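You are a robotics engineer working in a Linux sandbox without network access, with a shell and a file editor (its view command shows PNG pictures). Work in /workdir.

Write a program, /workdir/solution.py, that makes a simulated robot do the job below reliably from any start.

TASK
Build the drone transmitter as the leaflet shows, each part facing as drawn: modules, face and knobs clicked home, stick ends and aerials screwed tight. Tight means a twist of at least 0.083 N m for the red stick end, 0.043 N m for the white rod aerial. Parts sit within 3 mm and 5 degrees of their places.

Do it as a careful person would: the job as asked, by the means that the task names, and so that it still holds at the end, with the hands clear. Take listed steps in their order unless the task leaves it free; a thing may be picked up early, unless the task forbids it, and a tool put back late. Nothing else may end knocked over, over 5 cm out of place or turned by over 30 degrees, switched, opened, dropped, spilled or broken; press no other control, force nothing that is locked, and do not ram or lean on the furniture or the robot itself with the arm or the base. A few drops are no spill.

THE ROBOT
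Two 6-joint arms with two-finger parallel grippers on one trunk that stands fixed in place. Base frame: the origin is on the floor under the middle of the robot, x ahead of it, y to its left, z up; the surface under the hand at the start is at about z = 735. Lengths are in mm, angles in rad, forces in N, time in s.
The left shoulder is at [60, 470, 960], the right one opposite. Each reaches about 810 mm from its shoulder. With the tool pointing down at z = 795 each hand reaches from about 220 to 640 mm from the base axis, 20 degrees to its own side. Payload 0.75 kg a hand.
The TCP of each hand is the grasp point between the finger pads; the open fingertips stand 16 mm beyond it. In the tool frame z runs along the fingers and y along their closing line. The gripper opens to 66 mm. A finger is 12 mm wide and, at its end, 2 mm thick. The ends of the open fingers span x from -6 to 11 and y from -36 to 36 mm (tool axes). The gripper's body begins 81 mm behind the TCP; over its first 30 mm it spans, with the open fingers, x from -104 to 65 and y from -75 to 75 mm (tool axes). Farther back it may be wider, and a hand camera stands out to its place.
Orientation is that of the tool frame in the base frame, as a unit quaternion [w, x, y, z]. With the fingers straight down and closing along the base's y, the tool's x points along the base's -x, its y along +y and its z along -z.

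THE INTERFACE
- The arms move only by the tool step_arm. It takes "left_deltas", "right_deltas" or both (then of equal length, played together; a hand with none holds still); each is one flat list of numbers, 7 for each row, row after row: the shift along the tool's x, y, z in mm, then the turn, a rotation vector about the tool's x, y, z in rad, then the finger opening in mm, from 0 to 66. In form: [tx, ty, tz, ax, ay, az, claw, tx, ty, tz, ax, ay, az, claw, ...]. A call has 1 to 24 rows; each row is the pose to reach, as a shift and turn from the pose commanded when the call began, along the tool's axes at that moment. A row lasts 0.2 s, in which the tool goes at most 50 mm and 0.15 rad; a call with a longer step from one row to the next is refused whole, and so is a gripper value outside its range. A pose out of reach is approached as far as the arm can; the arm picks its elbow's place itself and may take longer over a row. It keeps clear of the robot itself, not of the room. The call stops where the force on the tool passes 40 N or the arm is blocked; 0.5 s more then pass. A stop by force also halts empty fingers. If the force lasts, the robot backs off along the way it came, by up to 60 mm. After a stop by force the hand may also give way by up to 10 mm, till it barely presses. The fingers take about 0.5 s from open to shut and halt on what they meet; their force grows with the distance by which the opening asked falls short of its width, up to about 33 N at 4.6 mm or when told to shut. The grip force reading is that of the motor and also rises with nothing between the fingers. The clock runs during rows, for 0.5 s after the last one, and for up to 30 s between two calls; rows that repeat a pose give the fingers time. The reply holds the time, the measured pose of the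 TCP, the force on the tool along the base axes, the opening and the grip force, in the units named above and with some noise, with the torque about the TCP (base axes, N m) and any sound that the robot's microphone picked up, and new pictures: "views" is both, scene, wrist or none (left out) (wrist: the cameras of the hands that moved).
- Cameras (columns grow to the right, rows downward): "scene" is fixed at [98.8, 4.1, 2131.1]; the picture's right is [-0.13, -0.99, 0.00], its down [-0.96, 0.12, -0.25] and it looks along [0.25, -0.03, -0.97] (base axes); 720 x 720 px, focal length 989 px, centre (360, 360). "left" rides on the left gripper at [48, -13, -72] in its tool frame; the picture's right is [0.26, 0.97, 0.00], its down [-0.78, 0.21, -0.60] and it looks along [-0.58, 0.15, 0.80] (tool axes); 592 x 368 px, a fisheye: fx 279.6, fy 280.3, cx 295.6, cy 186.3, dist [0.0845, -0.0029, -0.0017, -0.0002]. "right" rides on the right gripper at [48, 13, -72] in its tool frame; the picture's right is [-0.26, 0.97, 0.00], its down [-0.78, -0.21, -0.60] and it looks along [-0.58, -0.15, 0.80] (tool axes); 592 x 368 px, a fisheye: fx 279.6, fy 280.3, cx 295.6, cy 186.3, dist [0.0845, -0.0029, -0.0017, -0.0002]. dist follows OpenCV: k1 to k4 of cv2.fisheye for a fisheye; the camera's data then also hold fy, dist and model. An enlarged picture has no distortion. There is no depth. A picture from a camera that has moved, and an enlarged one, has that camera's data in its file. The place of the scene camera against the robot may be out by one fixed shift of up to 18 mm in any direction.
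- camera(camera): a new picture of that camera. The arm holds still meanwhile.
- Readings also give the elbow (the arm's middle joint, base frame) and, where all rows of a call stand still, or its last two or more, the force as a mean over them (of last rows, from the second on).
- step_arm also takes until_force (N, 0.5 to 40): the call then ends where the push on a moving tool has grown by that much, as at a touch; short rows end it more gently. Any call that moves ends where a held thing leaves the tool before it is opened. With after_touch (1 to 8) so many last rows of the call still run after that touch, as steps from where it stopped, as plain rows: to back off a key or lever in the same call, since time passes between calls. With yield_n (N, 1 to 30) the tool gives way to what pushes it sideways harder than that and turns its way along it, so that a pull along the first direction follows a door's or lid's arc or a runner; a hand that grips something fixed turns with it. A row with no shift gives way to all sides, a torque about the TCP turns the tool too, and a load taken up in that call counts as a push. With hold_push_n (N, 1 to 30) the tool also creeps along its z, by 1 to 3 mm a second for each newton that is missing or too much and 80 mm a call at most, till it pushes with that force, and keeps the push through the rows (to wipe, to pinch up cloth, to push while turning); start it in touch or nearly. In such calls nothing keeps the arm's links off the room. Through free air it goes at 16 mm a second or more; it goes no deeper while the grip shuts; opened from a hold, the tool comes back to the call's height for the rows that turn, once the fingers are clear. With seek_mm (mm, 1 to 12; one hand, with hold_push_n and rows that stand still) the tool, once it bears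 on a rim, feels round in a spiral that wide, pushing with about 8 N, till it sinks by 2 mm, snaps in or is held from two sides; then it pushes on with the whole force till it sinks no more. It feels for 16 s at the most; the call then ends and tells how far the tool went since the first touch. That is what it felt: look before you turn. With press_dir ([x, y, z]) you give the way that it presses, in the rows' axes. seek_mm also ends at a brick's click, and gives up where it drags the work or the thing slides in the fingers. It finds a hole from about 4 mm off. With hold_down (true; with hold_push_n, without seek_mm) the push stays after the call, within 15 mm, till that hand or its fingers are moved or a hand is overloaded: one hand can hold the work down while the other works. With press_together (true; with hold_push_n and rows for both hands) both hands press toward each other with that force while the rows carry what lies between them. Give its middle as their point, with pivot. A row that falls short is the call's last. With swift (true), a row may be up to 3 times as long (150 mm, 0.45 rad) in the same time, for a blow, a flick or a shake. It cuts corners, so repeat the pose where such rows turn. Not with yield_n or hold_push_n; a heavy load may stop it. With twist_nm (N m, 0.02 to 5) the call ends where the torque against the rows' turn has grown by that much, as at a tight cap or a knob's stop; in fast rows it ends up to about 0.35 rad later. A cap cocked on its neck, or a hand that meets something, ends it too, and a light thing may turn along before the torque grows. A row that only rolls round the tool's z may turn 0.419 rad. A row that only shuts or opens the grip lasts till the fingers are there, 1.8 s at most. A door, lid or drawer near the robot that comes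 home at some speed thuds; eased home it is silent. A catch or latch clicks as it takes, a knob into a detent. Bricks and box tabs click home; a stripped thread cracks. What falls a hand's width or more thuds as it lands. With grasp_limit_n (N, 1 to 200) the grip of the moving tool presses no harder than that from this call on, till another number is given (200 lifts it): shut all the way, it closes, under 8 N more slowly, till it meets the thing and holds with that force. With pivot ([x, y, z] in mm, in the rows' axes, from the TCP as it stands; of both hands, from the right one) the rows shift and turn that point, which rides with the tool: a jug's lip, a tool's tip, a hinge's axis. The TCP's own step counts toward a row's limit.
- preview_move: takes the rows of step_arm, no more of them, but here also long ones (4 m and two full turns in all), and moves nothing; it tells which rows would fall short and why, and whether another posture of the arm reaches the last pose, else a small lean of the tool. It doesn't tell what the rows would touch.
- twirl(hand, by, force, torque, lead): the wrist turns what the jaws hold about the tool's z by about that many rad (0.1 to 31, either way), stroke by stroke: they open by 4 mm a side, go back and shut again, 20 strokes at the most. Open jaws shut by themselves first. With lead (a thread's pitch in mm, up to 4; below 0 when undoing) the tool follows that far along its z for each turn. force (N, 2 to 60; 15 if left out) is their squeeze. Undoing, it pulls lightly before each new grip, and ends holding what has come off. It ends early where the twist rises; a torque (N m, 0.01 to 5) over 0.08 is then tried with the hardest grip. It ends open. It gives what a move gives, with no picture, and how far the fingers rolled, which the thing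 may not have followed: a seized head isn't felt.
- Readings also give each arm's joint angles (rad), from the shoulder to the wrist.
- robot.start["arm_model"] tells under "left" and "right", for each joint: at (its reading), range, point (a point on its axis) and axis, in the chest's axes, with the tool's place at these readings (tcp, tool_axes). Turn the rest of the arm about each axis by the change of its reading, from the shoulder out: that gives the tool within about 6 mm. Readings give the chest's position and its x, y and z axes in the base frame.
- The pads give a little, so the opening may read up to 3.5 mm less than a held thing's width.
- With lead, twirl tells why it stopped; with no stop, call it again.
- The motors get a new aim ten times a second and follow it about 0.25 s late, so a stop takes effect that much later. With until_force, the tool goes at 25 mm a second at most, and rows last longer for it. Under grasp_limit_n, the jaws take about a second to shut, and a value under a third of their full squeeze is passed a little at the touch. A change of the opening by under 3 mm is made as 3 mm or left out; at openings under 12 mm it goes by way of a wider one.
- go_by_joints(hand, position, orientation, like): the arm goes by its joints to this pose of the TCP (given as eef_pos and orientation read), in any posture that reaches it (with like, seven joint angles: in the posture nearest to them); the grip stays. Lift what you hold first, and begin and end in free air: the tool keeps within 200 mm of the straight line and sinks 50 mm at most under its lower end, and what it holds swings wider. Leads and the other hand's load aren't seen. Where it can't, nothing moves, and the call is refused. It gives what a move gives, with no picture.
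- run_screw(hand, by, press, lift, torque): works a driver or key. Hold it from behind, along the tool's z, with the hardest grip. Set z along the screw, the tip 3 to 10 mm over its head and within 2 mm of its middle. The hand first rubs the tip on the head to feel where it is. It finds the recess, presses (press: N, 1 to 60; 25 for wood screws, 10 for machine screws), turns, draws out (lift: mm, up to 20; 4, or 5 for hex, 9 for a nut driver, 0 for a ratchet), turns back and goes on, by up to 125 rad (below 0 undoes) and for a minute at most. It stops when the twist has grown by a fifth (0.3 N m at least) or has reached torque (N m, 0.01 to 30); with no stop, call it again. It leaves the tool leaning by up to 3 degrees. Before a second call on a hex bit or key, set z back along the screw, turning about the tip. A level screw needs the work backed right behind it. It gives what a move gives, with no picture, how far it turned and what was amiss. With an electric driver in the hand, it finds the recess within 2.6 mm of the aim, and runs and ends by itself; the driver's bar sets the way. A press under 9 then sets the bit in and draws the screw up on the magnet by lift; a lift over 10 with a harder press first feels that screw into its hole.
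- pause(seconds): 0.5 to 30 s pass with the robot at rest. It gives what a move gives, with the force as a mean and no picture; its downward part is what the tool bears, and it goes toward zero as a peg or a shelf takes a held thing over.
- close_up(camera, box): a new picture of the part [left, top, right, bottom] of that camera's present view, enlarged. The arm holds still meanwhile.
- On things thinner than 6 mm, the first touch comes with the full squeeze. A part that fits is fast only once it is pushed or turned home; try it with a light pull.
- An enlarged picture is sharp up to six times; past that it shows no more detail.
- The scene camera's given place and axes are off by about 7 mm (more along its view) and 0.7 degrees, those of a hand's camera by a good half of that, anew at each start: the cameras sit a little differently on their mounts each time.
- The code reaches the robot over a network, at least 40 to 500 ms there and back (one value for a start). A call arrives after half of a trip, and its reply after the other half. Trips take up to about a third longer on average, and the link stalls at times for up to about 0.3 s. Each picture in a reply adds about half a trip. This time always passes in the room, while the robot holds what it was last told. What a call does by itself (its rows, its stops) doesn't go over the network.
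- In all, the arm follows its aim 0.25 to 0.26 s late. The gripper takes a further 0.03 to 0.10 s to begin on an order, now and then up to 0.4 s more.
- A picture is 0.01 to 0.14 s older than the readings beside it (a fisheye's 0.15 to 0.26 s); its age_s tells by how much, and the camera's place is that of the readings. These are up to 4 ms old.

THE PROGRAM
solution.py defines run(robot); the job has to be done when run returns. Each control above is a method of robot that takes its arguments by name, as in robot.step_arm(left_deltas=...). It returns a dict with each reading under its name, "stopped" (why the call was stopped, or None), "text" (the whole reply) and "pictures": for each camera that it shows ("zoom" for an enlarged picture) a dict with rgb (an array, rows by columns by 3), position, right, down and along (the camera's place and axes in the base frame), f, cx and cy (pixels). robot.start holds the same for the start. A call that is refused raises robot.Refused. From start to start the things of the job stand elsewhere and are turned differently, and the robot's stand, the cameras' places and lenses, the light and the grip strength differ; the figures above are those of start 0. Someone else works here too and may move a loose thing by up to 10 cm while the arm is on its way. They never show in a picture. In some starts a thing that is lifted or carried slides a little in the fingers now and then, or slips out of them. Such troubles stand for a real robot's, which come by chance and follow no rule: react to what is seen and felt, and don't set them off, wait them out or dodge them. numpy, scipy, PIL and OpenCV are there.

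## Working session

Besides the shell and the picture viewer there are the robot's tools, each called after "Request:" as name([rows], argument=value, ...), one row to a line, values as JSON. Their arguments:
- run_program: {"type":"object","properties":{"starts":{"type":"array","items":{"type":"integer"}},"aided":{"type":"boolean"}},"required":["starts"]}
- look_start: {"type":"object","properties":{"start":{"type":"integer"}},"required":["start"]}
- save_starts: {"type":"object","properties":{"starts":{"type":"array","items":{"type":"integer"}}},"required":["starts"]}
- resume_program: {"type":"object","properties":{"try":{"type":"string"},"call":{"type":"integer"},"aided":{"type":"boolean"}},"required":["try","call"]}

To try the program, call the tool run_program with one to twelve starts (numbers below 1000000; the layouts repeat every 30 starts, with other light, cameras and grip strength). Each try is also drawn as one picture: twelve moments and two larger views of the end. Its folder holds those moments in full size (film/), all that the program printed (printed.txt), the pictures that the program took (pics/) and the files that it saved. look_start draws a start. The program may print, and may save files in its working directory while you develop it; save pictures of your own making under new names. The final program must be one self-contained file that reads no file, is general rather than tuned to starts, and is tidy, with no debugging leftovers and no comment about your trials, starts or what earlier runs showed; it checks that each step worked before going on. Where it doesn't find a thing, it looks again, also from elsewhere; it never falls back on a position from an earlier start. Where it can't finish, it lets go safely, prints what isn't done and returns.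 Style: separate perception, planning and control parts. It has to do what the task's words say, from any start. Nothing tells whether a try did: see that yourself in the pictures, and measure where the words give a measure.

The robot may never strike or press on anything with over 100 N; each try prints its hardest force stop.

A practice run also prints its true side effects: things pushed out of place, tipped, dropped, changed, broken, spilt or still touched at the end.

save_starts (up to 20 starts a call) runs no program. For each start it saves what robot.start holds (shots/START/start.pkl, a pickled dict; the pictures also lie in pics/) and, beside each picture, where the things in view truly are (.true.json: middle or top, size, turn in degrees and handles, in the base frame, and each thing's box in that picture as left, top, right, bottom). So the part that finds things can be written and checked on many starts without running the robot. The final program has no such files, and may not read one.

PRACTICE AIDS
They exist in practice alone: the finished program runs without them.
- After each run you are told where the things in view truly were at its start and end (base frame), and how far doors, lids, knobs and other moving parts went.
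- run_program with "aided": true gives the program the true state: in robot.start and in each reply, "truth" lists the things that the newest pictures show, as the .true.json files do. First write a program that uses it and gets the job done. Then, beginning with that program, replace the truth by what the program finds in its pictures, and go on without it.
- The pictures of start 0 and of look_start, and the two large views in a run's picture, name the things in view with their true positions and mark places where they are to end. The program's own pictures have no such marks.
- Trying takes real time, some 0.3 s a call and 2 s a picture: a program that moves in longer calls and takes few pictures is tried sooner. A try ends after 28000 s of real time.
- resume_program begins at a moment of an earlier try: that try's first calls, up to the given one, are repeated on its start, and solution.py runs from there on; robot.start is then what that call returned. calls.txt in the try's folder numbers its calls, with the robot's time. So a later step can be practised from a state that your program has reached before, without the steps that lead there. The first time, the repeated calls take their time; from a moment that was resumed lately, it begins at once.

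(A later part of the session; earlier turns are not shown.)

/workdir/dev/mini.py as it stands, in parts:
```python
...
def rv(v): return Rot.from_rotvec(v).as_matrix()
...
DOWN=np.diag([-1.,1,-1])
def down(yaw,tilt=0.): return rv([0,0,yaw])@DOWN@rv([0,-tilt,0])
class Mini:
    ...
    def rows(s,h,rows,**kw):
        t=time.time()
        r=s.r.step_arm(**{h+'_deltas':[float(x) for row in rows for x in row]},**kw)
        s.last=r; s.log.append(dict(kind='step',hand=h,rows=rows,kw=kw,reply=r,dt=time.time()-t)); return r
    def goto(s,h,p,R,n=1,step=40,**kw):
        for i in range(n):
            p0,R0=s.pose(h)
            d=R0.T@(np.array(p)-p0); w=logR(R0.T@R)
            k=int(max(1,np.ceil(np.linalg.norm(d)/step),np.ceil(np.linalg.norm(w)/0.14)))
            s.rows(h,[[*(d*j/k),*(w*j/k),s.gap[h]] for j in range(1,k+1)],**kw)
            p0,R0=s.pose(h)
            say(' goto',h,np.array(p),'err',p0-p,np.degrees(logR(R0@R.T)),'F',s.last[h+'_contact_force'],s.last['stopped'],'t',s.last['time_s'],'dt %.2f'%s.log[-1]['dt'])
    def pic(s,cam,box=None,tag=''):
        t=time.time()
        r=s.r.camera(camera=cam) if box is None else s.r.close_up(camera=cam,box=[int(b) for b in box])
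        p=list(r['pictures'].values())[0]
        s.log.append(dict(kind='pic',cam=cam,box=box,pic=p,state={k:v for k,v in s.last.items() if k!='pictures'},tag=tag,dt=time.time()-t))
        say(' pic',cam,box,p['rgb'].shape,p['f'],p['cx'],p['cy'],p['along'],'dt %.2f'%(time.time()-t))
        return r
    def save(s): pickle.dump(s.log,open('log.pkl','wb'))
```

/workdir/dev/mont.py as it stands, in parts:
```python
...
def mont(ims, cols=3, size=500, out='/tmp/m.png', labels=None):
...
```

Request:
run_program(starts=[0,5,9])

```text
start 0: the program ran to its end; ended at 305 s after 280 calls; force stops 0; side effects: none; picture: runs/005_start0/film.png
truly, at the start (base frame, mm): grey transmitter base middle [562.0, -70.0, 749.0], turned -30.0 degrees; green transmitter board middle [471.0, 98.0, 743.0], turned -75.0 degrees; teal transmitter battery middle [395.0, -94.0, 747.0], turned 27.0 degrees; control stick unit middle [667.0, 308.0, 762.0], turned 34.0 degrees; orange toggle switch unit middle [545.0, 272.0, 761.0], turned -176.0 degrees; silver vibration motor middle [381.0, 133.0, 748.0], turned -171.0 degrees; control stick unit middle [631.0, 155.0, 762.0], turned -92.0 degrees; orange toggle switch unit middle [395.0, 46.0, 761.0], turned -90.0 degrees; silver vibration motor middle [325.0, -137.0, 748.0], turned -176.0 degrees; blue display module middle [386.0, 292.0, 744.0], turned 163.0 degrees; silver radio module middle [637.0, 239.0, 744.0], turned -5.0 degrees; cream transmitter face middle [690.0, -339.0, 751.0], turned 161.0 degrees; red stick end middle [371.0, -212.0, 741.0], turned 86.0 degrees; yellow-topped knob middle [488.0, -314.0, 742.0], turned -69.0 degrees; white rod aerial middle [366.0, -319.0, 793.0], turned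 -120.0 degrees; red stick end middle [388.0, -38.0, 741.0], turned -87.0 degrees
truly, at the end (base frame, mm): grey transmitter base middle [562.0, -70.0, 749.0], turned -30.0 degrees; green transmitter board middle [471.0, 98.0, 743.0], turned -75.0 degrees; teal transmitter battery middle [395.0, -94.0, 747.0], turned 27.0 degrees; control stick unit middle [667.0, 308.0, 762.0], turned 34.0 degrees; orange toggle switch unit middle [545.0, 272.0, 761.0], turned -176.0 degrees; silver vibration motor middle [381.0, 133.0, 748.0], turned -171.0 degrees; control stick unit middle [631.0, 155.0, 762.0], turned -92.0 degrees; orange toggle switch unit middle [395.0, 46.0, 761.0], turned -90.0 degrees; silver vibration motor middle [325.0, -137.0, 748.0], turned -176.0 degrees; blue display module middle [386.0, 292.0, 744.0], turned 163.0 degrees; silver radio module middle [637.0, 239.0, 744.0], turned -5.0 degrees; cream transmitter face middle [690.0, -339.0, 751.0], turned 161.0 degrees; red stick end middle [371.0, -212.0, 741.0], turned 86.0 degrees; yellow-topped knob middle [488.0, -314.0, 742.0], turned -69.0 degrees; white rod aerial middle [366.0, -319.0, 793.0], turned -120.0 degrees; red stick end middle [388.0, -38.0, 741.0], turned -87.0 degrees

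start 5: the program ran to its end; ended at 353 s after 280 calls; force stops 0; side effects: none; picture: runs/005_start5/film.png
truly, at the start (base frame, mm): grey transmitter base middle [475.0, -131.0, 749.0], turned -178.0 degrees; green transmitter board middle [551.0, 59.0, 743.0], turned 9.0 degrees; teal transmitter battery middle [623.0, -123.0, 747.0], turned 41.0 degrees; control stick unit middle [482.0, 336.0, 762.0], turned 135.0 degrees; orange toggle switch unit middle [616.0, 121.0, 761.0], turned 87.0 degrees; silver vibration motor middle [491.0, 9.0, 748.0], turned -70.0 degrees; control stick unit middle [456.0, 80.0, 762.0], turned -17.0 degrees; orange toggle switch unit middle [304.0, 234.0, 761.0], turned -142.0 degrees; silver vibration motor middle [460.0, 234.0, 748.0], turned -118.0 degrees; blue display module middle [367.0, 73.0, 744.0], turned 48.0 degrees; silver radio module middle [397.0, -260.0, 744.0], turned 147.0 degrees; cream transmitter face middle [542.0, -358.0, 751.0], turned 37.0 degrees; red stick end middle [285.0, 46.0, 741.0], turned -93.0 degrees; yellow-topped knob middle [326.0, -122.0, 742.0], turned -97.0 degrees; white rod aerial middle [378.0, -366.0, 793.0], turned -95.0 degrees; red stick end middle [534.0, -17.0, 741.0], turned 113.0 degrees
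truly, at the end (base frame, mm): grey transmitter base middle [475.0, -131.0, 749.0], turned -178.0 degrees; green transmitter board middle [551.0, 59.0, 743.0], turned 9.0 degrees; teal transmitter battery middle [623.0, -123.0, 747.0], turned 41.0 degrees; control stick unit middle [482.0, 336.0, 762.0], turned 135.0 degrees; orange toggle switch unit middle [616.0, 121.0, 761.0], turned 87.0 degrees; silver vibration motor middle [491.0, 9.0, 748.0], turned -70.0 degrees; control stick unit middle [456.0, 80.0, 762.0], turned -17.0 degrees; orange toggle switch unit middle [304.0, 234.0, 761.0], turned -142.0 degrees; silver vibration motor middle [460.0, 234.0, 748.0], turned -118.0 degrees; blue display module middle [367.0, 73.0, 744.0], turned 48.0 degrees; silver radio module middle [397.0, -260.0, 744.0], turned 147.0 degrees; cream transmitter face middle [542.0, -358.0, 751.0], turned 37.0 degrees; red stick end middle [285.0, 46.0, 741.0], turned -93.0 degrees; yellow-topped knob middle [326.0, -122.0, 742.0], turned -97.0 degrees; white rod aerial middle [378.0, -366.0, 793.0], turned -95.0 degrees; red stick end middle [534.0, -17.0, 741.0], turned 113.0 degrees

start 9: the program ran to its end; ended at 318 s after 280 calls; force stops 0; side effects: none; picture: runs/005_start9/film.png
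truly, at the start (base frame, mm): grey transmitter base middle [493.0, -79.0, 749.0], turned 23.0 degrees; green transmitter board middle [541.0, 237.0, 743.0], turned 46.0 degrees; teal transmitter battery middle [336.0, -65.0, 747.0], turned 137.0 degrees; control stick unit middle [312.0, 229.0, 762.0], turned -171.0 degrees; orange toggle switch unit middle [574.0, 119.0, 761.0], turned -27.0 degrees; silver vibration motor middle [411.0, 312.0, 748.0], turned 111.0 degrees; control stick unit middle [425.0, 138.0, 762.0], turned -38.0 degrees; orange toggle switch unit middle [493.0, 307.0, 761.0], turned 113.0 degrees; silver vibration motor middle [528.0, 109.0, 748.0], turned 75.0 degrees; blue display module middle [311.0, 119.0, 744.0], turned -139.0 degrees; silver radio module middle [620.0, 124.0, 744.0], turned -46.0 degrees; cream transmitter face middle [444.0, -474.0, 751.0], turned -180.0 degrees; red stick end middle [426.0, -250.0, 741.0], turned 177.0 degrees; yellow-topped knob middle [348.0, 62.0, 742.0], turned -38.0 degrees; white rod aerial middle [364.0, -304.0, 793.0], turned -107.0 degrees; red stick end middle [271.0, -67.0, 741.0], turned 56.0 degrees
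truly, at the end (base frame, mm): grey transmitter base middle [493.0, -79.0, 749.0], turned 23.0 degrees; green transmitter board middle [541.0, 237.0, 743.0], turned 46.0 degrees; teal transmitter battery middle [336.0, -65.0, 747.0], turned 137.0 degrees; control stick unit middle [312.0, 229.0, 762.0], turned -171.0 degrees; orange toggle switch unit middle [574.0, 119.0, 761.0], turned -27.0 degrees; silver vibration motor middle [411.0, 312.0, 748.0], turned 111.0 degrees; control stick unit middle [425.0, 138.0, 762.0], turned -38.0 degrees; orange toggle switch unit middle [493.0, 307.0, 761.0], turned 113.0 degrees; silver vibration motor middle [528.0, 109.0, 748.0], turned 75.0 degrees; blue display module middle [311.0, 119.0, 744.0], turned -139.0 degrees; silver radio module middle [620.0, 124.0, 744.0], turned -46.0 degrees; cream transmitter face middle [444.0, -474.0, 751.0], turned -180.0 degrees; red stick end middle [426.0, -250.0, 741.0], turned 177.0 degrees; yellow-topped knob middle [348.0, 62.0, 742.0], turned -38.0 degrees; white rod aerial middle [364.0, -304.0, 793.0], turned -107.0 degrees; red stick end middle [271.0, -67.0, 741.0], turned 56.0 degrees
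```

```bash
cd /workdir; cat > /tmp/a.py <<'EOF'
import pickle,sys,numpy as np,cv2
sys.path.insert(0,'dev'); from mont import mont
ims=[]
for s in (0,5,9):
    L=[e for e in pickle.load(open(f'runs/005_start{s}/log.pkl','rb')) if e['kind']=='pic' and e['tag']=='grid']
    for i in (3,45):
        im=L[i]['pic']['rgb']; ims.append(im)
        g=cv2.GaussianBlur(np.log(im[...,0].astype(np.float32)+10),(0,0),1.2)
        xx=cv2.Sobel(g,-1,2,0)/4; yy=cv2.Sobel(g,-1,0,2)/4; xy=cv2.Sobel(g,-1,1,1)/4
        l=-(xx+yy)/2+np.sqrt(((xx-yy)/2)**2+xy**2)
        ims.append(np.repeat(np.clip(l*8000,0,255).astype(np.uint8)[...,None],3,2))
print(L[0]['pic']['f'])
mont(ims,4,440)
EOF
python3 /tmp/a.py
```

```text
290.7
```

View /tmp/m.png

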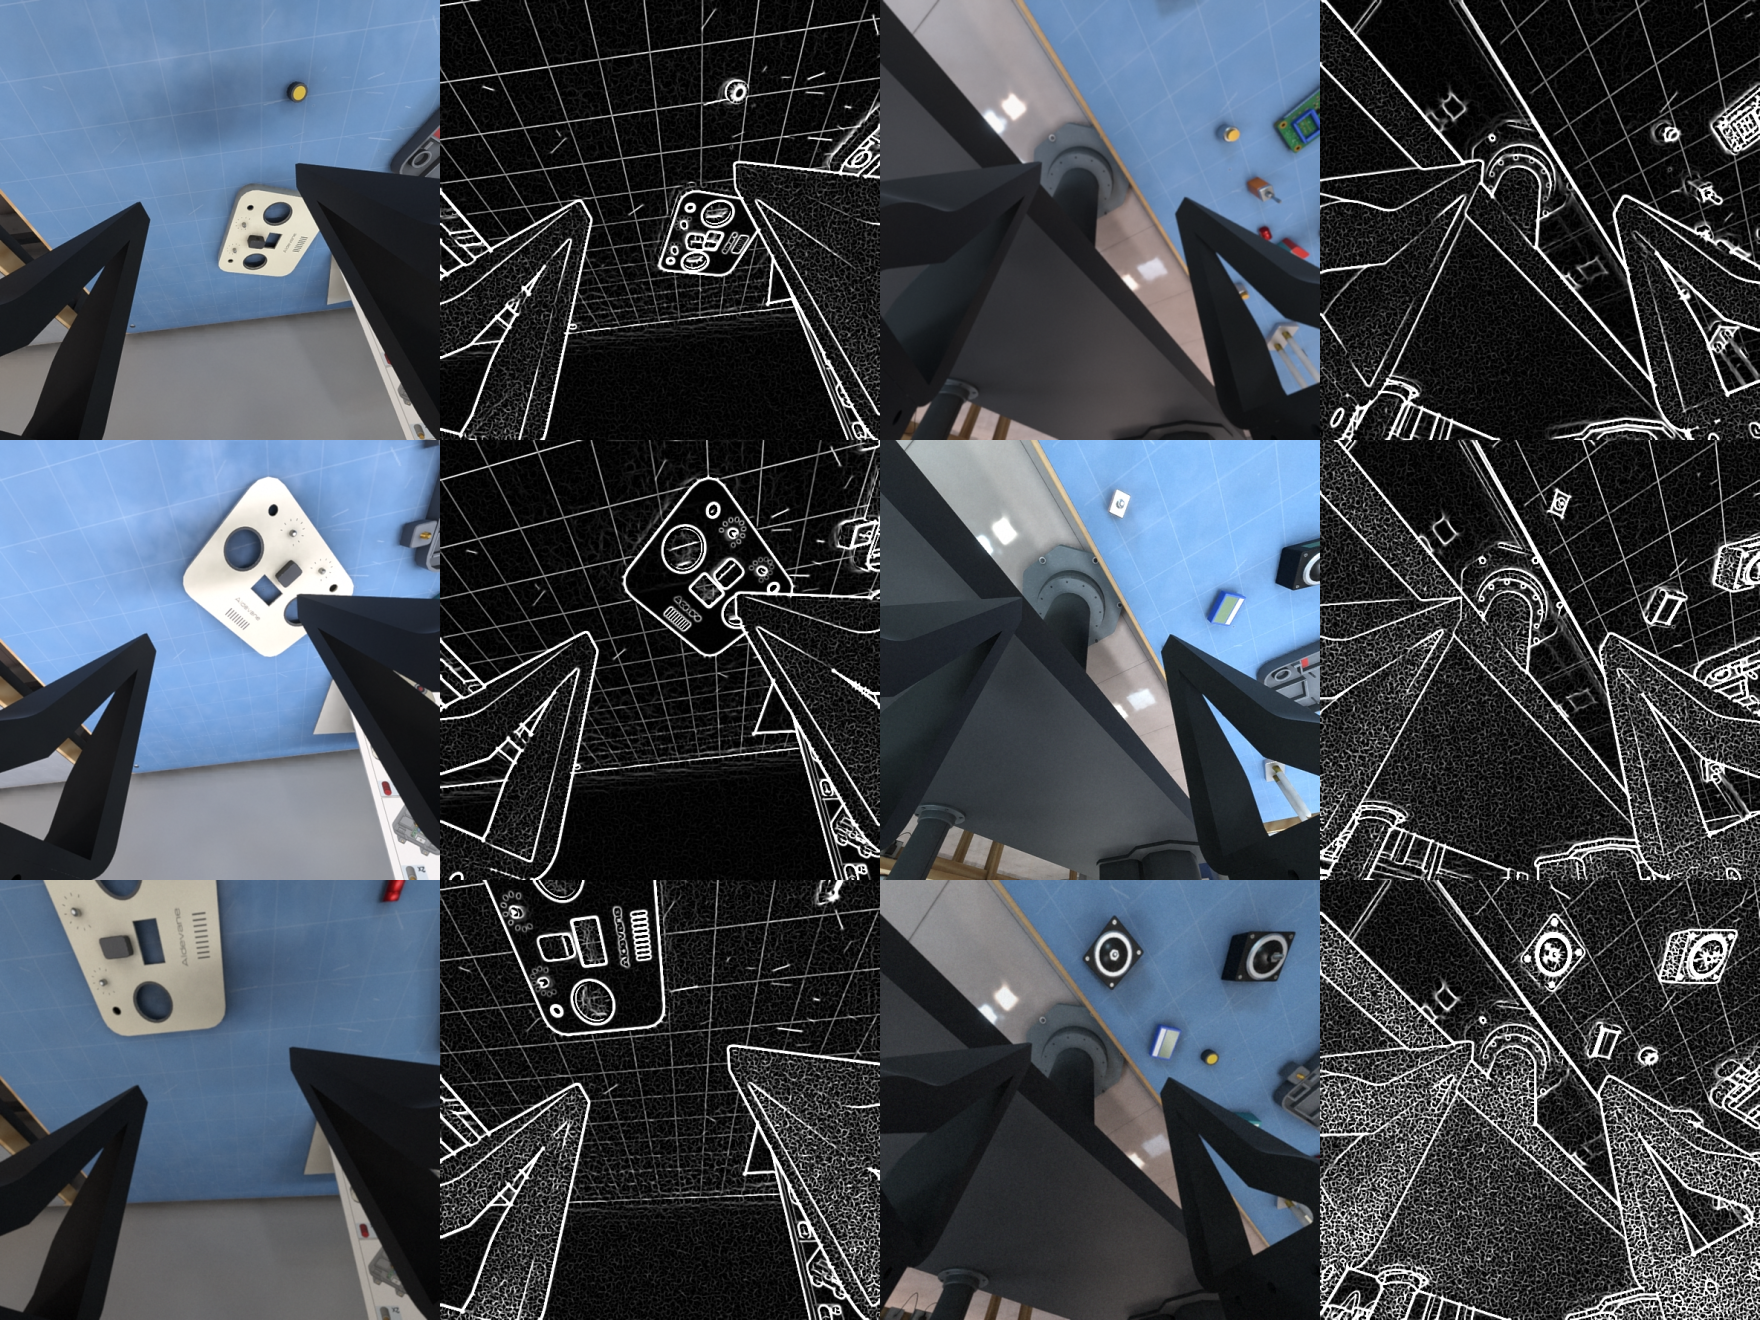

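```bash
mkdir -p /workdir/src && cd /workdir && cat > src/00_head.py <<'EOF'
"""Builds the drone transmitter of the leaflet with two soft arms.

Sections: geometry, shapes of the parts, perception, planning, control, the job.
Lengths are in mm, angles in rad. A pose is a 4 x 4 matrix.
"""
import itertools
from dataclasses import dataclass, field

import cv2
import numpy as np
from scipy.spatial import ConvexHull
from scipy.spatial.transform import Rotation

cv2.setNumThreads(1)

EOF
cat > src/10_geometry.py <<'EOF'

# =============================================================================
# Geometry
# =============================================================================

DEG = np.pi / 180
EX, EY, EZ = np.eye(3)


def rot(vector):
    return cv2.Rodrigues(np.asarray(vector, float).reshape(3))[0]


def rotvec(matrix):
    return Rotation.from_matrix(matrix[:3, :3]).as_rotvec()


def pose(position=(0, 0, 0), rotation=None):
    T = np.eye(4)
    T[:3, 3] = position
    if rotation is not None:
        T[:3, :3] = rotation
    return T


def flat_pose(x, y, z, yaw=0.0):
    return pose((x, y, z), rot(EZ * yaw))


def inverse(T):
    return pose(-T[:3, :3].T @ T[:3, 3], T[:3, :3].T)


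def apply(T, points):
    return np.asarray(points, float) @ T[:3, :3].T + T[:3, 3]


def shifted(T, shift):
    """T moved along the axes of the frame that it is given in."""
    return pose(T[:3, 3] + shift, T[:3, :3])


def nudged(T, step):
    """T moved by step[:3] and turned about its own origin by step[3:], in the outer axes."""
    return pose(T[:3, 3] + step[:3], rot(step[3:]) @ T[:3, :3])


def difference(A, B):
    """The step that nudges B onto A."""
    return np.r_[A[:3, 3] - B[:3, 3], rotvec(A[:3, :3] @ B[:3, :3].T)]


def yaw_of(T):
    return np.arctan2(T[1, 0], T[0, 0])


def wrap(angle, period=2 * np.pi):
    return (angle + period / 2) % period - period / 2


def norm(vectors):
    return np.linalg.norm(vectors, axis=-1)


def unit(vectors):
    vectors = np.asarray(vectors, float)
    return vectors / np.maximum(norm(vectors), 1e-12)[..., None]


def heading(angle):
    return np.array([np.cos(angle), np.sin(angle), 0.0])


def turn_between(a, b):
    """The shortest rotation vector that takes the unit vector a to b."""
    axis = np.cross(a, b)
    return unit(axis) * np.arctan2(norm(axis), a @ b)


def tukey(residual, limit):
    return np.clip(1 - (residual / limit) ** 2, 0, None) ** 2

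EOF
cat > /tmp/grid.py <<'EOF'
import pickle,sys,time
exec(open('/workdir/src/00_head.py').read()); exec(open('/workdir/src/10_geometry.py').read())
np.set_printoptions(precision=2,suppress=True,linewidth=200)
TABLE_Z=735.; PITCH=50.
class View:
    def __init__(s,pic):
        s.rgb=pic['rgb']; s.f=pic['f']; s.c=np.array([pic['cx'],pic['cy']])-0.5
        u,_,vt=np.linalg.svd(np.array([pic['right'],pic['down'],pic['along']]).T)
        s.T=pose(pic['position'],u@vt)
    def rays(s,uv): return np.c_[(uv-s.c)/s.f,np.ones(len(uv))]
def mat_mask(rgb):
    L=np.log(cv2.GaussianBlur(rgb,(0,0),1.5).astype(np.float32)+4)
    a=L[...,0]-L[...,2]; b=L[...,1]-L[...,2]
    cand=(a<-0.3)&(a>-1.0)&(b<-0.08)&(b>-0.5)&(L[...,2]>np.log(70))
    ma,mb=np.median(a[cand]),np.median(b[cand])
    return (np.abs(a-ma)<0.22)&(np.abs(b-mb-(a-ma)*0.45)<0.07)&(L[...,2]>np.median(L[...,2][cand])-0.8)
def ridges(v,sig=1.3):
    m=cv2.erode(mat_mask(v.rgb).astype(np.uint8),np.ones((7,7),np.uint8))>0
    g=cv2.GaussianBlur(np.log(v.rgb[...,0].astype(np.float32)+v.rgb[...,1]+10),(0,0),sig)
    xx=cv2.Sobel(g,-1,2,0)/4; yy=cv2.Sobel(g,-1,0,2)/4; xy=cv2.Sobel(g,-1,1,1)/4
    gx=cv2.Sobel(g,-1,1,0)/8; gy=cv2.Sobel(g,-1,0,1)/8
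    a=(yy-xx)/2; b=-xy
    l=np.maximum(-(xx+yy)/2+np.hypot(a,b),0)*m
    A=cv2.GaussianBlur(a*l,(0,0),3); B=cv2.GaussianBlur(b*l,(0,0),3); C=cv2.GaussianBlur(np.hypot(a,b)*l,(0,0),3)
    noise=np.median(l[m])
    y,x=np.nonzero((l>2.5*noise)&(np.hypot(A,B)>0.75*C))
    th=0.5*np.arctan2(B[y,x],A[y,x]); n=np.c_[np.cos(th),np.sin(th)]
    t=(gx[y,x]*n[:,0]+gy[y,x]*n[:,1])/l[y,x]
    ok=np.abs(t)*np.abs(n).max(1)<0.5
    uv=np.c_[x,y]+n*t[:,None]
    return uv[ok],n[ok]
def locate(v,prior,uv,n,free_phase=True):
    d=v.rays(uv); m=unit(np.cross(d,np.c_[-n[:,1],n[:,0],np.zeros(len(n))]))
    R=prior[:3,:3].copy(); c=prior[:3,3].copy()
    keep=(unit(d)@R.T)[:,2]<-0.35; d=d[keep]; m=m[keep]
    for lim in (0.25,0.2,0.15,0.1,0.07,0.05,0.05):
        M=m@R.T; k=(np.abs(M[:,0])<np.abs(M[:,1])).astype(int)  # k: axis that is constant along the line
        E=np.eye(3)[1-k]; r=(M*E).sum(1); J=np.cross(M,E); w=tukey(r,lim)
        R=rot(-np.linalg.solve((J.T*w)@J+np.eye(3)*0.5,(J.T*w)@r+0.5*rotvec(R@prior[:3,:3].T)))@R
    ok=np.abs(r)<0.08; d=d[ok]; k=k[ok]; i=np.arange(len(k))
    r=d@R.T; s=-(r[i,k]/r[:,2]); h=c[2]-TABLE_Z+np.arange(-20,20.1,1.0)
    w=1/(1+(r[:,:2]**2).sum(1)/r[:,2]**2)
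    Z=np.array([(np.exp(2j*np.pi*(c[a]+np.outer(h,s[k==a]))/PITCH)*w[k==a]).sum(1) for a in (0,1)])
    j=np.abs(Z).sum(0).argmax(); c[2]=TABLE_Z+h[j]; c[:2]-=np.angle(Z[:,j])*PITCH/2/np.pi
    for lim in (12,8,5,3,2,1.5,1.2,1.2):
        r=d@R.T; h=c[2]-TABLE_Z; X=c[k]-h*r[i,k]/r[:,2]
        g=np.zeros((len(k),3)); g[i,k]=1; g[:,2]=-r[i,k]/r[:,2]
        gr=g*(-h/r[:,2])[:,None]; scale=v.f/norm((gr@R)[:,:2])
        e=wrap(X,PITCH)*scale; J=np.c_[g,np.cross(r,gr)]*scale[:,None]; w=tukey(e,lim)
        H=(J.T*w)@J; st=-np.linalg.solve(H+np.diag([.01]*3+[100]*3),(J.T*w)@e)
        c+=st[:3]; R=rot(st[3:])@R
    return pose(c,R),int((w>0).sum()),len(uv),np.sqrt((w*e*e).sum()/w.sum()),H
if __name__=='__main__':
  for s in (0,5,9):
    L=[e for e in pickle.load(open(f'/workdir/runs/005_start{s}/log.pkl','rb')) if e['kind']=='pic' and e['tag'] in('grid','small')]
    V=[View(e['pic']) for e in L]; t=time.time(); RG=[ridges(v) for v in V]; t1=time.time()
    z=0
    for v,(uv,n) in zip(V,RG):
        m=unit(np.cross(v.rays(uv),np.c_[-n[:,1],n[:,0],np.zeros(len(n))]))@v.T[:3,:3].T
        z+=np.exp(4j*np.arctan2(m[:,1],m[:,0])).sum()
    G=flat_pose(0,0,0,np.angle(z)/4)
    res=[locate(v,inverse(G)@v.T,*rg) for v,rg in zip(V,RG)]; t2=time.time()
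    off=np.array([(inverse(G)@v.T)[:2,3]-r[0][:2,3] for v,r in zip(V,res)])
    ph=np.angle(np.exp(2j*np.pi*off/PITCH).sum(0))*PITCH/2/np.pi
    G=G@pose([*ph,0]); res=[locate(v,inverse(G)@v.T,*rg) for v,rg in zip(V,RG)]
    print('start',s,'yaw',yaw_of(G)/DEG,ph,(t1-t)/len(V),(t2-t1)/len(V))
    out=[]
    for i,(e,v,r) in enumerate(zip(L,V,res)):
        h=e['cam']; q=e['state'][h+'_orientation']; tool=pose(e['state'][h+'_eef_pos'],Rotation.from_quat(q[1:]+q[:1]).as_matrix())
        true=G@r[0]@inverse(v.T)@tool
        dd=difference(true,tool)
        out.append(dict(hand=h,q=e['state'][h+'_joint angles'],tool=tool,true=true,n=r[1],N=r[2],rms=r[3],H=r[4],tag=e['tag'],cam=G@r[0],read=v.T,F=e['state'][h+'_contact_force']))
        if s==0 and i<34: print(i,h,e['tag'],r[1],r[2],'%.2f'%r[3],dd[:3],dd[3:]/DEG,np.array(e['state'][h+'_joint angles'])[[0,1,3,5,6]])
    pickle.dump((G,out),open(f'/tmp/cal{s}.pkl','wb'))
EOF
python3 /tmp/grid.py
```

```text
start 0 yaw 1.1342082565369922 [-4.65 -6.43] 0.01683237651983897 0.008000269532203674
0 right grid 2595 3751 0.23 [ 3.22  6.51 -7.04] [ 3.27 -0.81  1.74] [0.56 0.67 1.06 1.41 0.01]
1 right small 2618 3638 0.23 [ 4.06  8.74 -7.13] [ 3.09 -1.03  1.92] [ 0.55  0.68  1.05  1.44 -0.01]
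2 right small 2540 3629 0.23 [ 4.11  8.7  -5.76] [ 3.21 -0.85  1.83] [ 0.55  0.68  1.06  1.41 -0.02]
3 right small 2551 3684 0.23 [ 3.78  8.58 -6.33] [ 3.23 -0.95  1.87] [0.55 0.68 1.05 1.41 0.  ]
4 right grid 2920 4278 0.21 [ 0.08  7.68 -6.75] [3.55 0.63 1.62] [0.96 0.52 1.29 1.36 0.  ]
5 right grid 3512 4669 0.21 [ 5.52 10.42 -5.98] [ 3.13 -1.02  1.68] [ 0.56  0.05  1.92  1.16 -0.02]
6 right grid 3931 5093 0.24 [ 9.76  5.22 -7.48] [ 2.48 -2.17  1.66] [ 0.13  0.31  1.56  1.26 -0.01]
7 right grid 3361 4835 0.22 [ 6.    5.99 -7.  ] [ 3.29 -0.69  1.09] [0.62 0.2  1.79 1.17 0.  ]
8 right grid 3326 4665 0.24 [ 6.5   7.71 -7.21] [ 2.77 -1.72  2.13] [ 0.24  0.52  1.23  1.38 -0.01]
9 right small 3498 4865 0.24 [ 8.09  6.58 -7.54] [ 2.9  -1.77  1.97] [ 0.24  0.56  1.17  1.42 -0.01]
10 right small 3788 5037 0.24 [ 7.94  6.65 -8.44] [ 2.92 -1.73  1.9 ] [ 0.23  0.61  1.11  1.47 -0.03]
11 right small 3677 4858 0.22 [ 7.79  6.08 -7.39] [ 2.98 -1.48  2.03] [ 0.24  0.61  1.11  1.43 -0.02]
12 right grid 2840 4153 0.24 [ 0.5   7.94 -7.2 ] [3.42 0.23 1.37] [0.91 0.29 1.64 1.24 0.01]
13 right grid 3307 4922 0.21 [-0.44  8.06 -5.98] [3.44 0.12 1.83] [ 0.85  0.6   1.19  1.34 -0.  ]
14 right grid 2190 3632 0.23 [ 4.17 11.37 -5.44] [ 3.27 -0.1   1.15] [ 0.84  0.11  1.99  1.05 -0.01]
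15 right grid 2593 3838 0.24 [ 1.45  8.78 -6.97] [ 3.3  -0.44  1.59] [ 0.73  0.11  1.93  1.09 -0.  ]
16 right grid 4377 5560 0.24 [ 8.36  5.69 -7.51] [ 2.57 -1.86  1.94] [0.2  0.39 1.43 1.31 0.52]
17 right small 4441 5715 0.24 [ 9.53  4.65 -7.43] [ 2.62 -1.75  1.82] [0.21 0.39 1.43 1.3  0.58]
18 right small 4494 5795 0.24 [ 8.76  5.84 -7.84] [ 2.28 -1.89  1.95] [0.19 0.4  1.41 1.33 0.57]
19 right small 4437 5594 0.24 [ 8.75  5.05 -7.38] [ 2.65 -2.06  1.8 ] [0.18 0.4  1.39 1.34 0.57]
20 right grid 3457 5044 0.23 [ 2.12  5.56 -6.35] [3.36 0.14 1.5 ] [0.85 0.5  1.42 1.24 0.59]
21 right grid 4086 5634 0.23 [ 7.55  8.44 -7.08] [ 2.69 -1.49  2.07] [0.35 0.21 1.74 1.19 0.79]
22 right grid 2802 3831 0.22 [-0.69  7.91 -7.02] [3.52 0.15 1.2 ] [ 0.79  0.38  1.52  1.23 -1.83]
23 right grid 3970 5197 0.23 [ 8.94  9.36 -6.92] [ 2.71 -1.7   1.62] [ 0.29  0.12  1.93  1.11 -0.03]
24 right grid 3773 4948 0.23 [ 5.48  5.18 -7.95] [ 2.7  -1.71  2.2 ] [0.24 0.65 1.01 1.46 0.43]
25 right small 3875 4960 0.23 [ 8.16  6.27 -8.16] [ 2.83 -1.8   2.42] [0.24 0.67 0.95 1.5  0.48]
26 right small 3772 4841 0.23 [ 8.36  5.45 -6.64] [ 2.63 -1.53  2.47] [0.24 0.67 0.95 1.48 0.52]
27 right small 3785 4949 0.22 [ 8.03  5.33 -7.76] [ 2.56 -1.65  2.13] [0.25 0.7  0.9  1.5  0.52]
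28 right grid 3767 4850 0.23 [ 4.5   4.71 -7.08] [ 2.93 -0.82  1.61] [0.44 0.35 1.58 1.24 2.11]
29 right grid 2688 3707 0.24 [ 3.77  7.88 -7.23] [ 3.14 -0.77  0.76] [ 0.5   0.17  1.89  1.08 -1.78]
30 right grid 2370 3209 0.20 [-0.97  8.52 -5.97] [3.48 0.26 1.1 ] [ 0.86  0.41  1.52  1.18 -1.33]
31 right grid 3666 4989 0.23 [ 5.51  9.61 -6.42] [ 2.95 -1.07  1.81] [0.5  0.28 1.73 1.14 0.1 ]
32 right grid 2270 3139 0.20 [ 0.21  7.97 -4.37] [ 3.65 -0.3   0.68] [ 0.76  0.33  1.52  1.23 -1.68]
33 right small 2472 3433 0.20 [-0.31  8.74 -4.5 ] [ 3.63 -0.16  1.4 ] [ 0.78  0.36  1.5   1.22 -1.66]
start 5 yaw 1.1383077291085244 [-4.18 -8.54] 0.01608018825451533 0.007210200031598409
start 9 yaw 0.6540163023534084 [-2.79 -4.3 ] 0.015227742493152618 0.004310324788093567
```

```bash
cd /workdir && cat > /tmp/cal.py <<'EOF'
import pickle,sys,time
exec(open('/workdir/src/00_head.py').read()); exec(open('/workdir/src/10_geometry.py').read())
np.set_printoptions(precision=2,suppress=True,linewidth=200)
class Chain:
    def __init__(s,model,chest):
        j=[i for i,r in enumerate(model['range']) if r[1]>r[0]]; s.j=j
        s.at=np.array(model['at'])[j]; s.pt=np.array(model['point'])[j]+chest; s.ax=unit(np.array(model['axis'])[j])
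        u,_,vt=np.linalg.svd(np.array(model['tool_axes']).T); s.tool=pose(np.array(model['tcp'])+chest,u@vt)
    def fk(s,q):
        T=np.eye(4); P=[];A=[]
        for p,a,d in zip(s.pt,s.ax,q-s.at):
            P.append(apply(T,p)); A.append(T[:3,:3]@a); R=rot(a*d); T=T@pose(p-R@p,R)
        T=T@s.tool; P=np.array(P);A=np.array(A)
        return T,np.r_[np.cross(A,T[:3,3]-P).T,A.T],P,A
def skew(v): return np.array([[0,-v[2],v[1]],[v[2],0,-v[0]],[-v[1],v[0],0]])
if __name__=='__main__':
 for s in (0,5,9):
  st=pickle.load(open(f'shots/{s}/start.pkl','rb')); G,out=pickle.load(open(f'/tmp/cal{s}.pkl','rb'))
  for h in ('right','left'):
    ch=Chain(st['arm_model'][h],np.array([0,0,960.]))
    O=[o for o in out if o['hand']==h and o['n']>500]
    A=[];b=[];Js=[];fkerr=[]
    for o in O:
        q=np.array(o['q'])[ch.j]; T,J,P,Ax=ch.fk(q); fkerr.append(difference(T,o['tool']))
        R=T[:3,:3]; Z=np.zeros((3,3))
        tau=np.array([np.cross(T[:3,3]-T[:3,2]*120-P[i],-EZ)@Ax[i] for i in range(6)])/400
        A.append(np.c_[J,J[:,1:5]*tau[1:5],np.r_[np.c_[R,Z],np.c_[Z,R]],np.r_[np.c_[np.eye(3),-skew(T[:3,3]-[450,0,735])],np.c_[Z,np.eye(3)]]]); b.append(difference(o['true'],o['tool'])); Js.append(J)
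    A=np.array(A);b=np.array(b); W=np.array([1,1,1,200,200,200.])
    pri=np.r_[[.05]*6,[.02]*4,[4]*3,[.01]*3,[5]*3,[.02]*3]
    w=np.ones(len(b))
    for it in range(5):
        M=(A*W[:,None]*w[:,None,None]).reshape(-1,A.shape[2]); x=np.linalg.solve(M.T@M+np.diag(1/pri**2),M.T@(b*W*w[:,None]).ravel())
        r=b-A@x; w=1.0*(norm(r*W)<12)
    print(s,h,len(O),'outl',np.nonzero(w==0)[0],'fk',np.abs(fkerr).max(0)[:3],'dq',x[:6]/DEG,'flex',x[6:10]/DEG,'tool',x[10:13],x[13:16]/DEG,'base',x[16:19],x[19:]/DEG)
    r=r[w>0]; rq=np.array([np.linalg.solve(J,e) for J,e in zip(np.array(Js)[w>0],r)])
    print('   mean',b[w>0].mean(0)/[1,1,1,DEG,DEG,DEG],'resid',r.std(0)/[1,1,1,DEG,DEG,DEG],'joint',rq.std(0)/DEG,'minN',sorted(o['n'] for o in out if o['hand']==h)[:3])
    if s==0 and h=='right':
        Q=np.array([np.array(o['q'])[ch.j] for o in O])
        for i in range(1,14): print(np.round((Q[i]-Q[i-1])/DEG,1),rq[i]/DEG)
EOF
python3 /tmp/cal.py
```

```text
0 right 48 outl [] fk [0.51 0.65 0.68] dq [-0.15 -0.4  -1.6   2.32 -1.72 -2.19] flex [ 0.1   1.76  0.58 -0.11] tool [-1.67  0.45  6.67] [ 0.16 -0.16 -0.09] base [-1.21 -2.07 -3.35] [0.17 0.17 0.19]
   mean [ 4.36  7.16 -6.85  3.09 -0.77  1.65] resid [0.82 1.32 0.43 0.12 0.11 0.3 ] joint [0.18 0.24 0.41 0.12 0.26 0.26] minN [1985, 2190, 2270]
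[-0.7  0.3 -0.7  1.9  1.5 -1.1] [ 0.13  0.04  0.01 -0.31 -0.09  0.16]
[ 0.1  0.   0.5  0.3 -1.7 -0.3] [ 0.03  0.04 -0.22 -0.07  0.23  0.09]
[-0.3  0.3 -0.6  0.7  0.1  1.2] [ 0.04 -0.08  0.13 -0.08 -0.06  0.04]
[23.7 -9.3 13.7 -2.9 -2.7  0. ] [-0.22 -0.03  0.16  0.15 -0.16 -0.09]
[-22.7 -26.8  36.    1.  -11.7  -1. ] [ 0.29  0.23 -0.42 -0.08  0.2   0.04]
[-24.8  15.  -20.2   0.    5.5   0.3] [-0.06  0.01  0.02 -0.04 -0.11 -0.12]
[28.3 -6.4 12.9 -1.1 -4.8  0.7] [-0.47  0.03  0.    0.01  0.01 -0.18]
[-21.8  18.1 -31.9   0.6  11.6  -0.5] [ 0.14 -0.22  0.37 -0.02 -0.14 -0.09]
[-0.3  2.8 -3.5 -1.3  2.3 -0.1] [-0.04 -0.02 -0.    0.04 -0.1  -0.04]
[-0.7  2.3 -3.6 -0.8  3.2 -1.1] [-0.    0.04 -0.    0.   -0.12  0.15]
[ 0.8  0.   0.2 -2.1 -2.3  0.6] [-0.11  0.   -0.15  0.16  0.16 -0.07]
[ 38.3 -17.8  30.5   3.1 -10.9   1.5] [-0.07 -0.05  0.22 -0.06 -0.18  0.09]
[ -3.4  17.3 -26.2   0.8   5.6  -0.7] [-0.   -0.32  0.57  0.06 -0.28 -0.02]
0 left 48 outl [] fk [0.62 0.76 0.62] dq [ 0.57 -0.44 -0.5  -3.86  1.54  0.93] flex [0.13 0.7  0.65 0.19] tool [-1.06 -5.96 -0.66] [ 0.12 -0.59 -0.04] base [ 1.75 -4.11 -4.56] [ 0.21 -0.03  0.62]
   mean [-2.17  1.66 -1.16  3.47 -1.18 -0.43] resid [0.91 0.81 0.53 0.09 0.11 0.28] joint [0.14 0.2  0.32 0.11 0.22 0.29] minN [1873, 1919, 1969]
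5 right 48 outl [] fk [0.52 0.69 0.87] dq [ 0.68 -0.27 -0.86 -0.41 -1.15  4.08] flex [0.   0.69 0.43 0.29] tool [-2.59 -2.29  1.93] [-0.    0.34  0.16] base [-1.35 -2.9  -4.74] [-0.02  0.34  0.56]
   mean [ 7.15  2.79 -2.39  0.57 -1.21 -2.84] resid [0.4  0.46 0.27 0.08 0.09 0.11] joint [0.08 0.11 0.19 0.1  0.15 0.13] minN [1506, 1518, 1523]
5 left 48 outl [] fk [0.54 0.61 0.93] dq [ 0.13  0.2  -0.56 -0.47 -0.73  1.65] flex [0.05 0.39 0.12 0.02] tool [-1.45  2.14  0.77] [ 0.    0.01 -0.07] base [-2.6   0.14 -0.72] [ 0.06 -0.21  1.05]
   mean [-2.95 -2.71 -1.96 -0.01 -1.03  2.46] resid [0.42 0.38 0.28 0.07 0.08 0.08] joint [0.08 0.09 0.18 0.09 0.14 0.13] minN [1513, 1549, 1739]
9 right 48 outl [] fk [0.65 0.75 1.03] dq [ 1.05 -0.1  -1.36 -2.15 -1.11  0.04] flex [0.03 1.21 0.36 0.28] tool [0.13 2.13 6.17] [-0.17  0.13  0.  ] base [-0.33 -0.43 -3.98] [-0.04  0.1   0.18]
   mean [ 5.27  4.86 -6.81 -0.84 -2.2   1.85] resid [0.6  0.73 0.41 0.1  0.1  0.18] joint [0.12 0.14 0.24 0.12 0.15 0.18] minN [921, 1257, 1359]
9 left 39 outl [ 7 12 14 15 26] fk [0.56 0.85 0.87] dq [ 1.71 -0.37 -0.19 -4.5  -1.71 -2.25] flex [0.14 0.09 0.52 0.25] tool [ 2.42 -0.59 -4.81] [ 0.18 -0.03  0.09] base [-2.45 -0.53 -5.8 ] [0.49 0.21 0.97]
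   mean [-0.58 -4.23  3.12  2.63 -3.64 -4.74] resid [0.81 0.8  0.42 0.16 0.14 0.23] joint [0.16 0.2  0.33 0.17 0.25 0.3 ] minN [170, 185, 337]
```

```bash
cd /workdir
cat dev/mini.py > solution.py; cat >> solution.py <<'EOF'
def proj(p,X):
    d=np.array(X)-p['position']; c=np.array([d@p['right'],d@p['down'],d@p['along']])
    return p['f']*c[:2]/c[2]+[p['cx'],p['cy']]
def fish(p,X):
    d=np.array(X)-p['position']; c=np.array([d@p['right'],d@p['down'],d@p['along']])
    r=np.hypot(*c[:2]); t=np.arctan2(r,c[2]); return c[:2]/r*t*(1+0.0845*t*t)*280+[295.6,186.3]
def run(robot):
    m=Mini(robot); W=[86,0,506,368]
    sc=robot.start['pictures']['scene']; truth=robot.start['truth']
    SH={'left':np.array([60,470,0.]),'right':np.array([60,-470,0.])}
    if sc['position'][1]<-1000:
        m.goto('left',[300,470,1100],down(0))
        P=np.array([400,-330,960.]); d=sc['position']-P; az=np.arctan2(d[1],d[0])+np.pi; el=np.arctan2(d[2],np.hypot(*d[:2]))
        for k in (0,1):
            R=rv([0,0,az])@rv([0,el,0])@rv([0,0,-k*np.pi/2])@DOWN
            m.goto('right',P,R,n=3)
            for g in (66,20,0):
                m.gap['right']=g; m.rows('right',[[0,0,0,0,0,0,g]])
                m.pic('right',W,'own')
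                u,v=proj(sc,P+[0,0,25]); m.pic('scene',[u-85,v-85,u+85,v+85],'tip')
            u,v=proj(sc,P+[0,0,100]); m.pic('scene',[u-200,max(v-200,0),u+200,max(v-200,0)+400],'hand')
        m.save(); return
    aer=[np.array(t['centre']) for t in truth if 'aerial' in t['name']][0]
    seen=set()
    for t in sorted(truth,key=lambda t:min(np.linalg.norm((t['centre']-s)[:2]) for s in SH.values())):
        if t['name'] in seen: continue
        seen.add(t['name']); X=np.array(t['centre'])
        h=min(SH,key=lambda k:np.linalg.norm((X-SH[k])[:2])); o='left' if h=='right' else 'right'
        if np.linalg.norm((X-SH[h])[:2])>620: continue
        m.goto(o,m.pose(o)[0]*[1,1,0]+[0,0,950],m.pose(o)[1]); m.goto(o,SH[o]+[280,0,1000],down(0))
        az=np.arctan2(*(X-SH[h])[1::-1]); big=t['size'][0]>100 or 'aerial' in t['name']
        for yaw,tilt in ((0,0),(0,0.35),(1.0,0.1),(2.0,0.1),(0,-0.3),(-1.0,0.1),(-2.0,0.1)):
            R=down(az+yaw,tilt); ray=R@np.array([-0.36,0.1*(1 if h=='left' else -1),0.93]); ray/=np.linalg.norm(ray)
            D=230 if big else 160
            while True:
                P=X-ray*D-R@[48,-13 if h=='left' else 13,-72]
                if P[2]>(880 if np.linalg.norm((P-aer)[:2])<170 else 825): break
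                D+=5
            if np.linalg.norm(P-R[:,2]*200-SH[h]-[0,0,960])>598: continue
            m.goto(h,m.pose(h)[0]*[1,1,0]+[0,0,900],m.pose(h)[1]); m.goto(h,P*[1,1,0]+[0,0,900],down(az+yaw/2)); m.goto(h,P*[1,1,0]+[0,0,900],R); m.goto(h,P,R)
            p=list(m.pic(h,W,'wide')['pictures'].values())[0]
            u,v=fish(p,X); r=min(280*(max(t['size'])*0.6+20)/D,150); v=max(v,r)
            m.pic(h,[u-r,v-r,u+r,v+r],t)
        m.goto(h,m.pose(h)[0]*[1,1,0]+[0,0,900],down(az))
    m.save()
EOF
```

```text
(no output)
```

Request:
run_program(starts=[3,5,0], aided=true)

```text
start 3: the program ran to its end; ended at 18 s after 27 calls; force stops 0; side effects: none; picture: runs/006_start3/film.png
truly, at the start (base frame, mm): grey transmitter base middle [544.0, 152.0, 749.0], turned 70.0 degrees; green transmitter board middle [357.0, 453.0, 743.0], turned 170.0 degrees; teal transmitter battery middle [294.0, 117.0, 747.0], turned -148.0 degrees; control stick unit middle [596.0, 383.0, 762.0], turned 80.0 degrees; orange toggle switch unit middle [302.0, 302.0, 761.0], turned 163.0 degrees; silver vibration motor middle [278.0, 217.0, 748.0], turned -164.0 degrees; control stick unit middle [384.0, 253.0, 762.0], turned 101.0 degrees; orange toggle switch unit middle [322.0, 538.0, 761.0], turned -23.0 degrees; silver vibration motor middle [368.0, 65.0, 748.0], turned 59.0 degrees; blue display module middle [474.0, 542.0, 744.0], turned -73.0 degrees; silver radio module middle [407.0, 49.0, 744.0], turned 99.0 degrees; cream transmitter face middle [505.0, -94.0, 751.0], turned 79.0 degrees; red stick end middle [280.0, -222.0, 741.0], turned 169.0 degrees; yellow-topped knob middle [306.0, -36.0, 742.0], turned -169.0 degrees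; white rod aerial middle [426.0, -257.0, 793.0], turned -99.0 degrees; red stick end middle [344.0, -125.0, 741.0], turned 108.0 degrees
truly, at the end (base frame, mm): grey transmitter base middle [544.0, 152.0, 749.0], turned 70.0 degrees; green transmitter board middle [357.0, 453.0, 743.0], turned 170.0 degrees; teal transmitter battery middle [294.0, 117.0, 747.0], turned -148.0 degrees; control stick unit middle [596.0, 383.0, 762.0], turned 80.0 degrees; orange toggle switch unit middle [302.0, 302.0, 761.0], turned 163.0 degrees; silver vibration motor middle [278.0, 217.0, 748.0], turned -164.0 degrees; control stick unit middle [384.0, 253.0, 762.0], turned 101.0 degrees; orange toggle switch unit middle [322.0, 538.0, 761.0], turned -23.0 degrees; silver vibration motor middle [368.0, 65.0, 748.0], turned 59.0 degrees; blue display module middle [474.0, 542.0, 744.0], turned -73.0 degrees; silver radio module middle [407.0, 49.0, 744.0], turned 99.0 degrees; cream transmitter face middle [505.0, -94.0, 751.0], turned 79.0 degrees; red stick end middle [280.0, -222.0, 741.0], turned 169.0 degrees; yellow-topped knob middle [306.0, -36.0, 742.0], turned -169.0 degrees; white rod aerial middle [426.0, -257.0, 793.0], turned -99.0 degrees; red stick end middle [344.0, -125.0, 741.0], turned 108.0 degrees

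start 5: the program ran to its end; ended at 509 s after 444 calls; force stops 0; side effects: none; picture: runs/006_start5/film.png
truly, at the start (base frame, mm): grey transmitter base middle [475.0, -131.0, 749.0], turned -178.0 degrees; green transmitter board middle [551.0, 59.0, 743.0], turned 9.0 degrees; teal transmitter battery middle [623.0, -123.0, 747.0], turned 41.0 degrees; control stick unit middle [482.0, 336.0, 762.0], turned 135.0 degrees; orange toggle switch unit middle [616.0, 121.0, 761.0], turned 87.0 degrees; silver vibration motor middle [491.0, 9.0, 748.0], turned -70.0 degrees; control stick unit middle [456.0, 80.0, 762.0], turned -17.0 degrees; orange toggle switch unit middle [304.0, 234.0, 761.0], turned -142.0 degrees; silver vibration motor middle [460.0, 234.0, 748.0], turned -118.0 degrees; blue display module middle [367.0, 73.0, 744.0], turned 48.0 degrees; silver radio module middle [397.0, -260.0, 744.0], turned 147.0 degrees; cream transmitter face middle [542.0, -358.0, 751.0], turned 37.0 degrees; red stick end middle [285.0, 46.0, 741.0], turned -93.0 degrees; yellow-topped knob middle [326.0, -122.0, 742.0], turned -97.0 degrees; white rod aerial middle [378.0, -366.0, 793.0], turned -95.0 degrees; red stick end middle [534.0, -17.0, 741.0], turned 113.0 degrees
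truly, at the end (base frame, mm): grey transmitter base middle [475.0, -131.0, 749.0], turned -178.0 degrees; green transmitter board middle [551.0, 59.0, 743.0], turned 9.0 degrees; teal transmitter battery middle [623.0, -123.0, 747.0], turned 41.0 degrees; control stick unit middle [511.0, 404.0, 762.0], turned 137.0 degrees; orange toggle switch unit middle [616.0, 121.0, 761.0], turned 87.0 degrees; silver vibration motor middle [491.0, 9.0, 748.0], turned -70.0 degrees; control stick unit middle [456.0, 80.0, 762.0], turned -17.0 degrees; orange toggle switch unit middle [304.0, 234.0, 761.0], turned -142.0 degrees; silver vibration motor middle [460.0, 234.0, 748.0], turned -118.0 degrees; blue display module middle [367.0, 73.0, 744.0], turned 48.0 degrees; silver radio module middle [397.0, -260.0, 744.0], turned 147.0 degrees; cream transmitter face middle [542.0, -358.0, 751.0], turned 37.0 degrees; red stick end middle [285.0, 46.0, 741.0], turned -93.0 degrees; yellow-topped knob middle [326.0, -122.0, 742.0], turned -97.0 degrees; white rod aerial middle [378.0, -366.0, 793.0], turned -95.0 degrees; red stick end middle [534.0, -17.0, 741.0], turned 113.0 degrees

start 0: the program ran to its end; ended at 345 s after 348 calls; force stops 0; side effects: none; picture: runs/006_start0/film.png
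truly, at the start (base frame, mm): grey transmitter base middle [562.0, -70.0, 749.0], turned -30.0 degrees; green transmitter board middle [471.0, 98.0, 743.0], turned -75.0 degrees; teal transmitter battery middle [395.0, -94.0, 747.0], turned 27.0 degrees; control stick unit middle [667.0, 308.0, 762.0], turned 34.0 degrees; orange toggle switch unit middle [545.0, 272.0, 761.0], turned -176.0 degrees; silver vibration motor middle [381.0, 133.0, 748.0], turned -171.0 degrees; control stick unit middle [631.0, 155.0, 762.0], turned -92.0 degrees; orange toggle switch unit middle [395.0, 46.0, 761.0], turned -90.0 degrees; silver vibration motor middle [325.0, -137.0, 748.0], turned -176.0 degrees; blue display module middle [386.0, 292.0, 744.0], turned 163.0 degrees; silver radio module middle [637.0, 239.0, 744.0], turned -5.0 degrees; cream transmitter face middle [690.0, -339.0, 751.0], turned 161.0 degrees; red stick end middle [371.0, -212.0, 741.0], turned 86.0 degrees; yellow-topped knob middle [488.0, -314.0, 742.0], turned -69.0 degrees; white rod aerial middle [366.0, -319.0, 793.0], turned -120.0 degrees; red stick end middle [388.0, -38.0, 741.0], turned -87.0 degrees
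truly, at the end (base frame, mm): grey transmitter base middle [562.0, -70.0, 749.0], turned -30.0 degrees; green transmitter board middle [471.0, 98.0, 743.0], turned -75.0 degrees; teal transmitter battery middle [395.0, -94.0, 747.0], turned 27.0 degrees; control stick unit middle [667.0, 308.0, 762.0], turned 34.0 degrees; orange toggle switch unit middle [545.0, 272.0, 761.0], turned -176.0 degrees; silver vibration motor middle [381.0, 133.0, 748.0], turned -171.0 degrees; control stick unit middle [631.0, 155.0, 762.0], turned -92.0 degrees; orange toggle switch unit middle [395.0, 46.0, 761.0], turned -90.0 degrees; silver vibration motor middle [325.0, -137.0, 748.0], turned -176.0 degrees; blue display module middle [386.0, 292.0, 744.0], turned 163.0 degrees; silver radio module middle [637.0, 239.0, 744.0], turned -5.0 degrees; cream transmitter face middle [690.0, -339.0, 751.0], turned 161.0 degrees; red stick end middle [371.0, -212.0, 741.0], turned 86.0 degrees; yellow-topped knob middle [488.0, -314.0, 742.0], turned -69.0 degrees; white rod aerial middle [366.0, -319.0, 793.0], turned -120.0 degrees; red stick end middle [388.0, -38.0, 741.0], turned -87.0 degrees
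```

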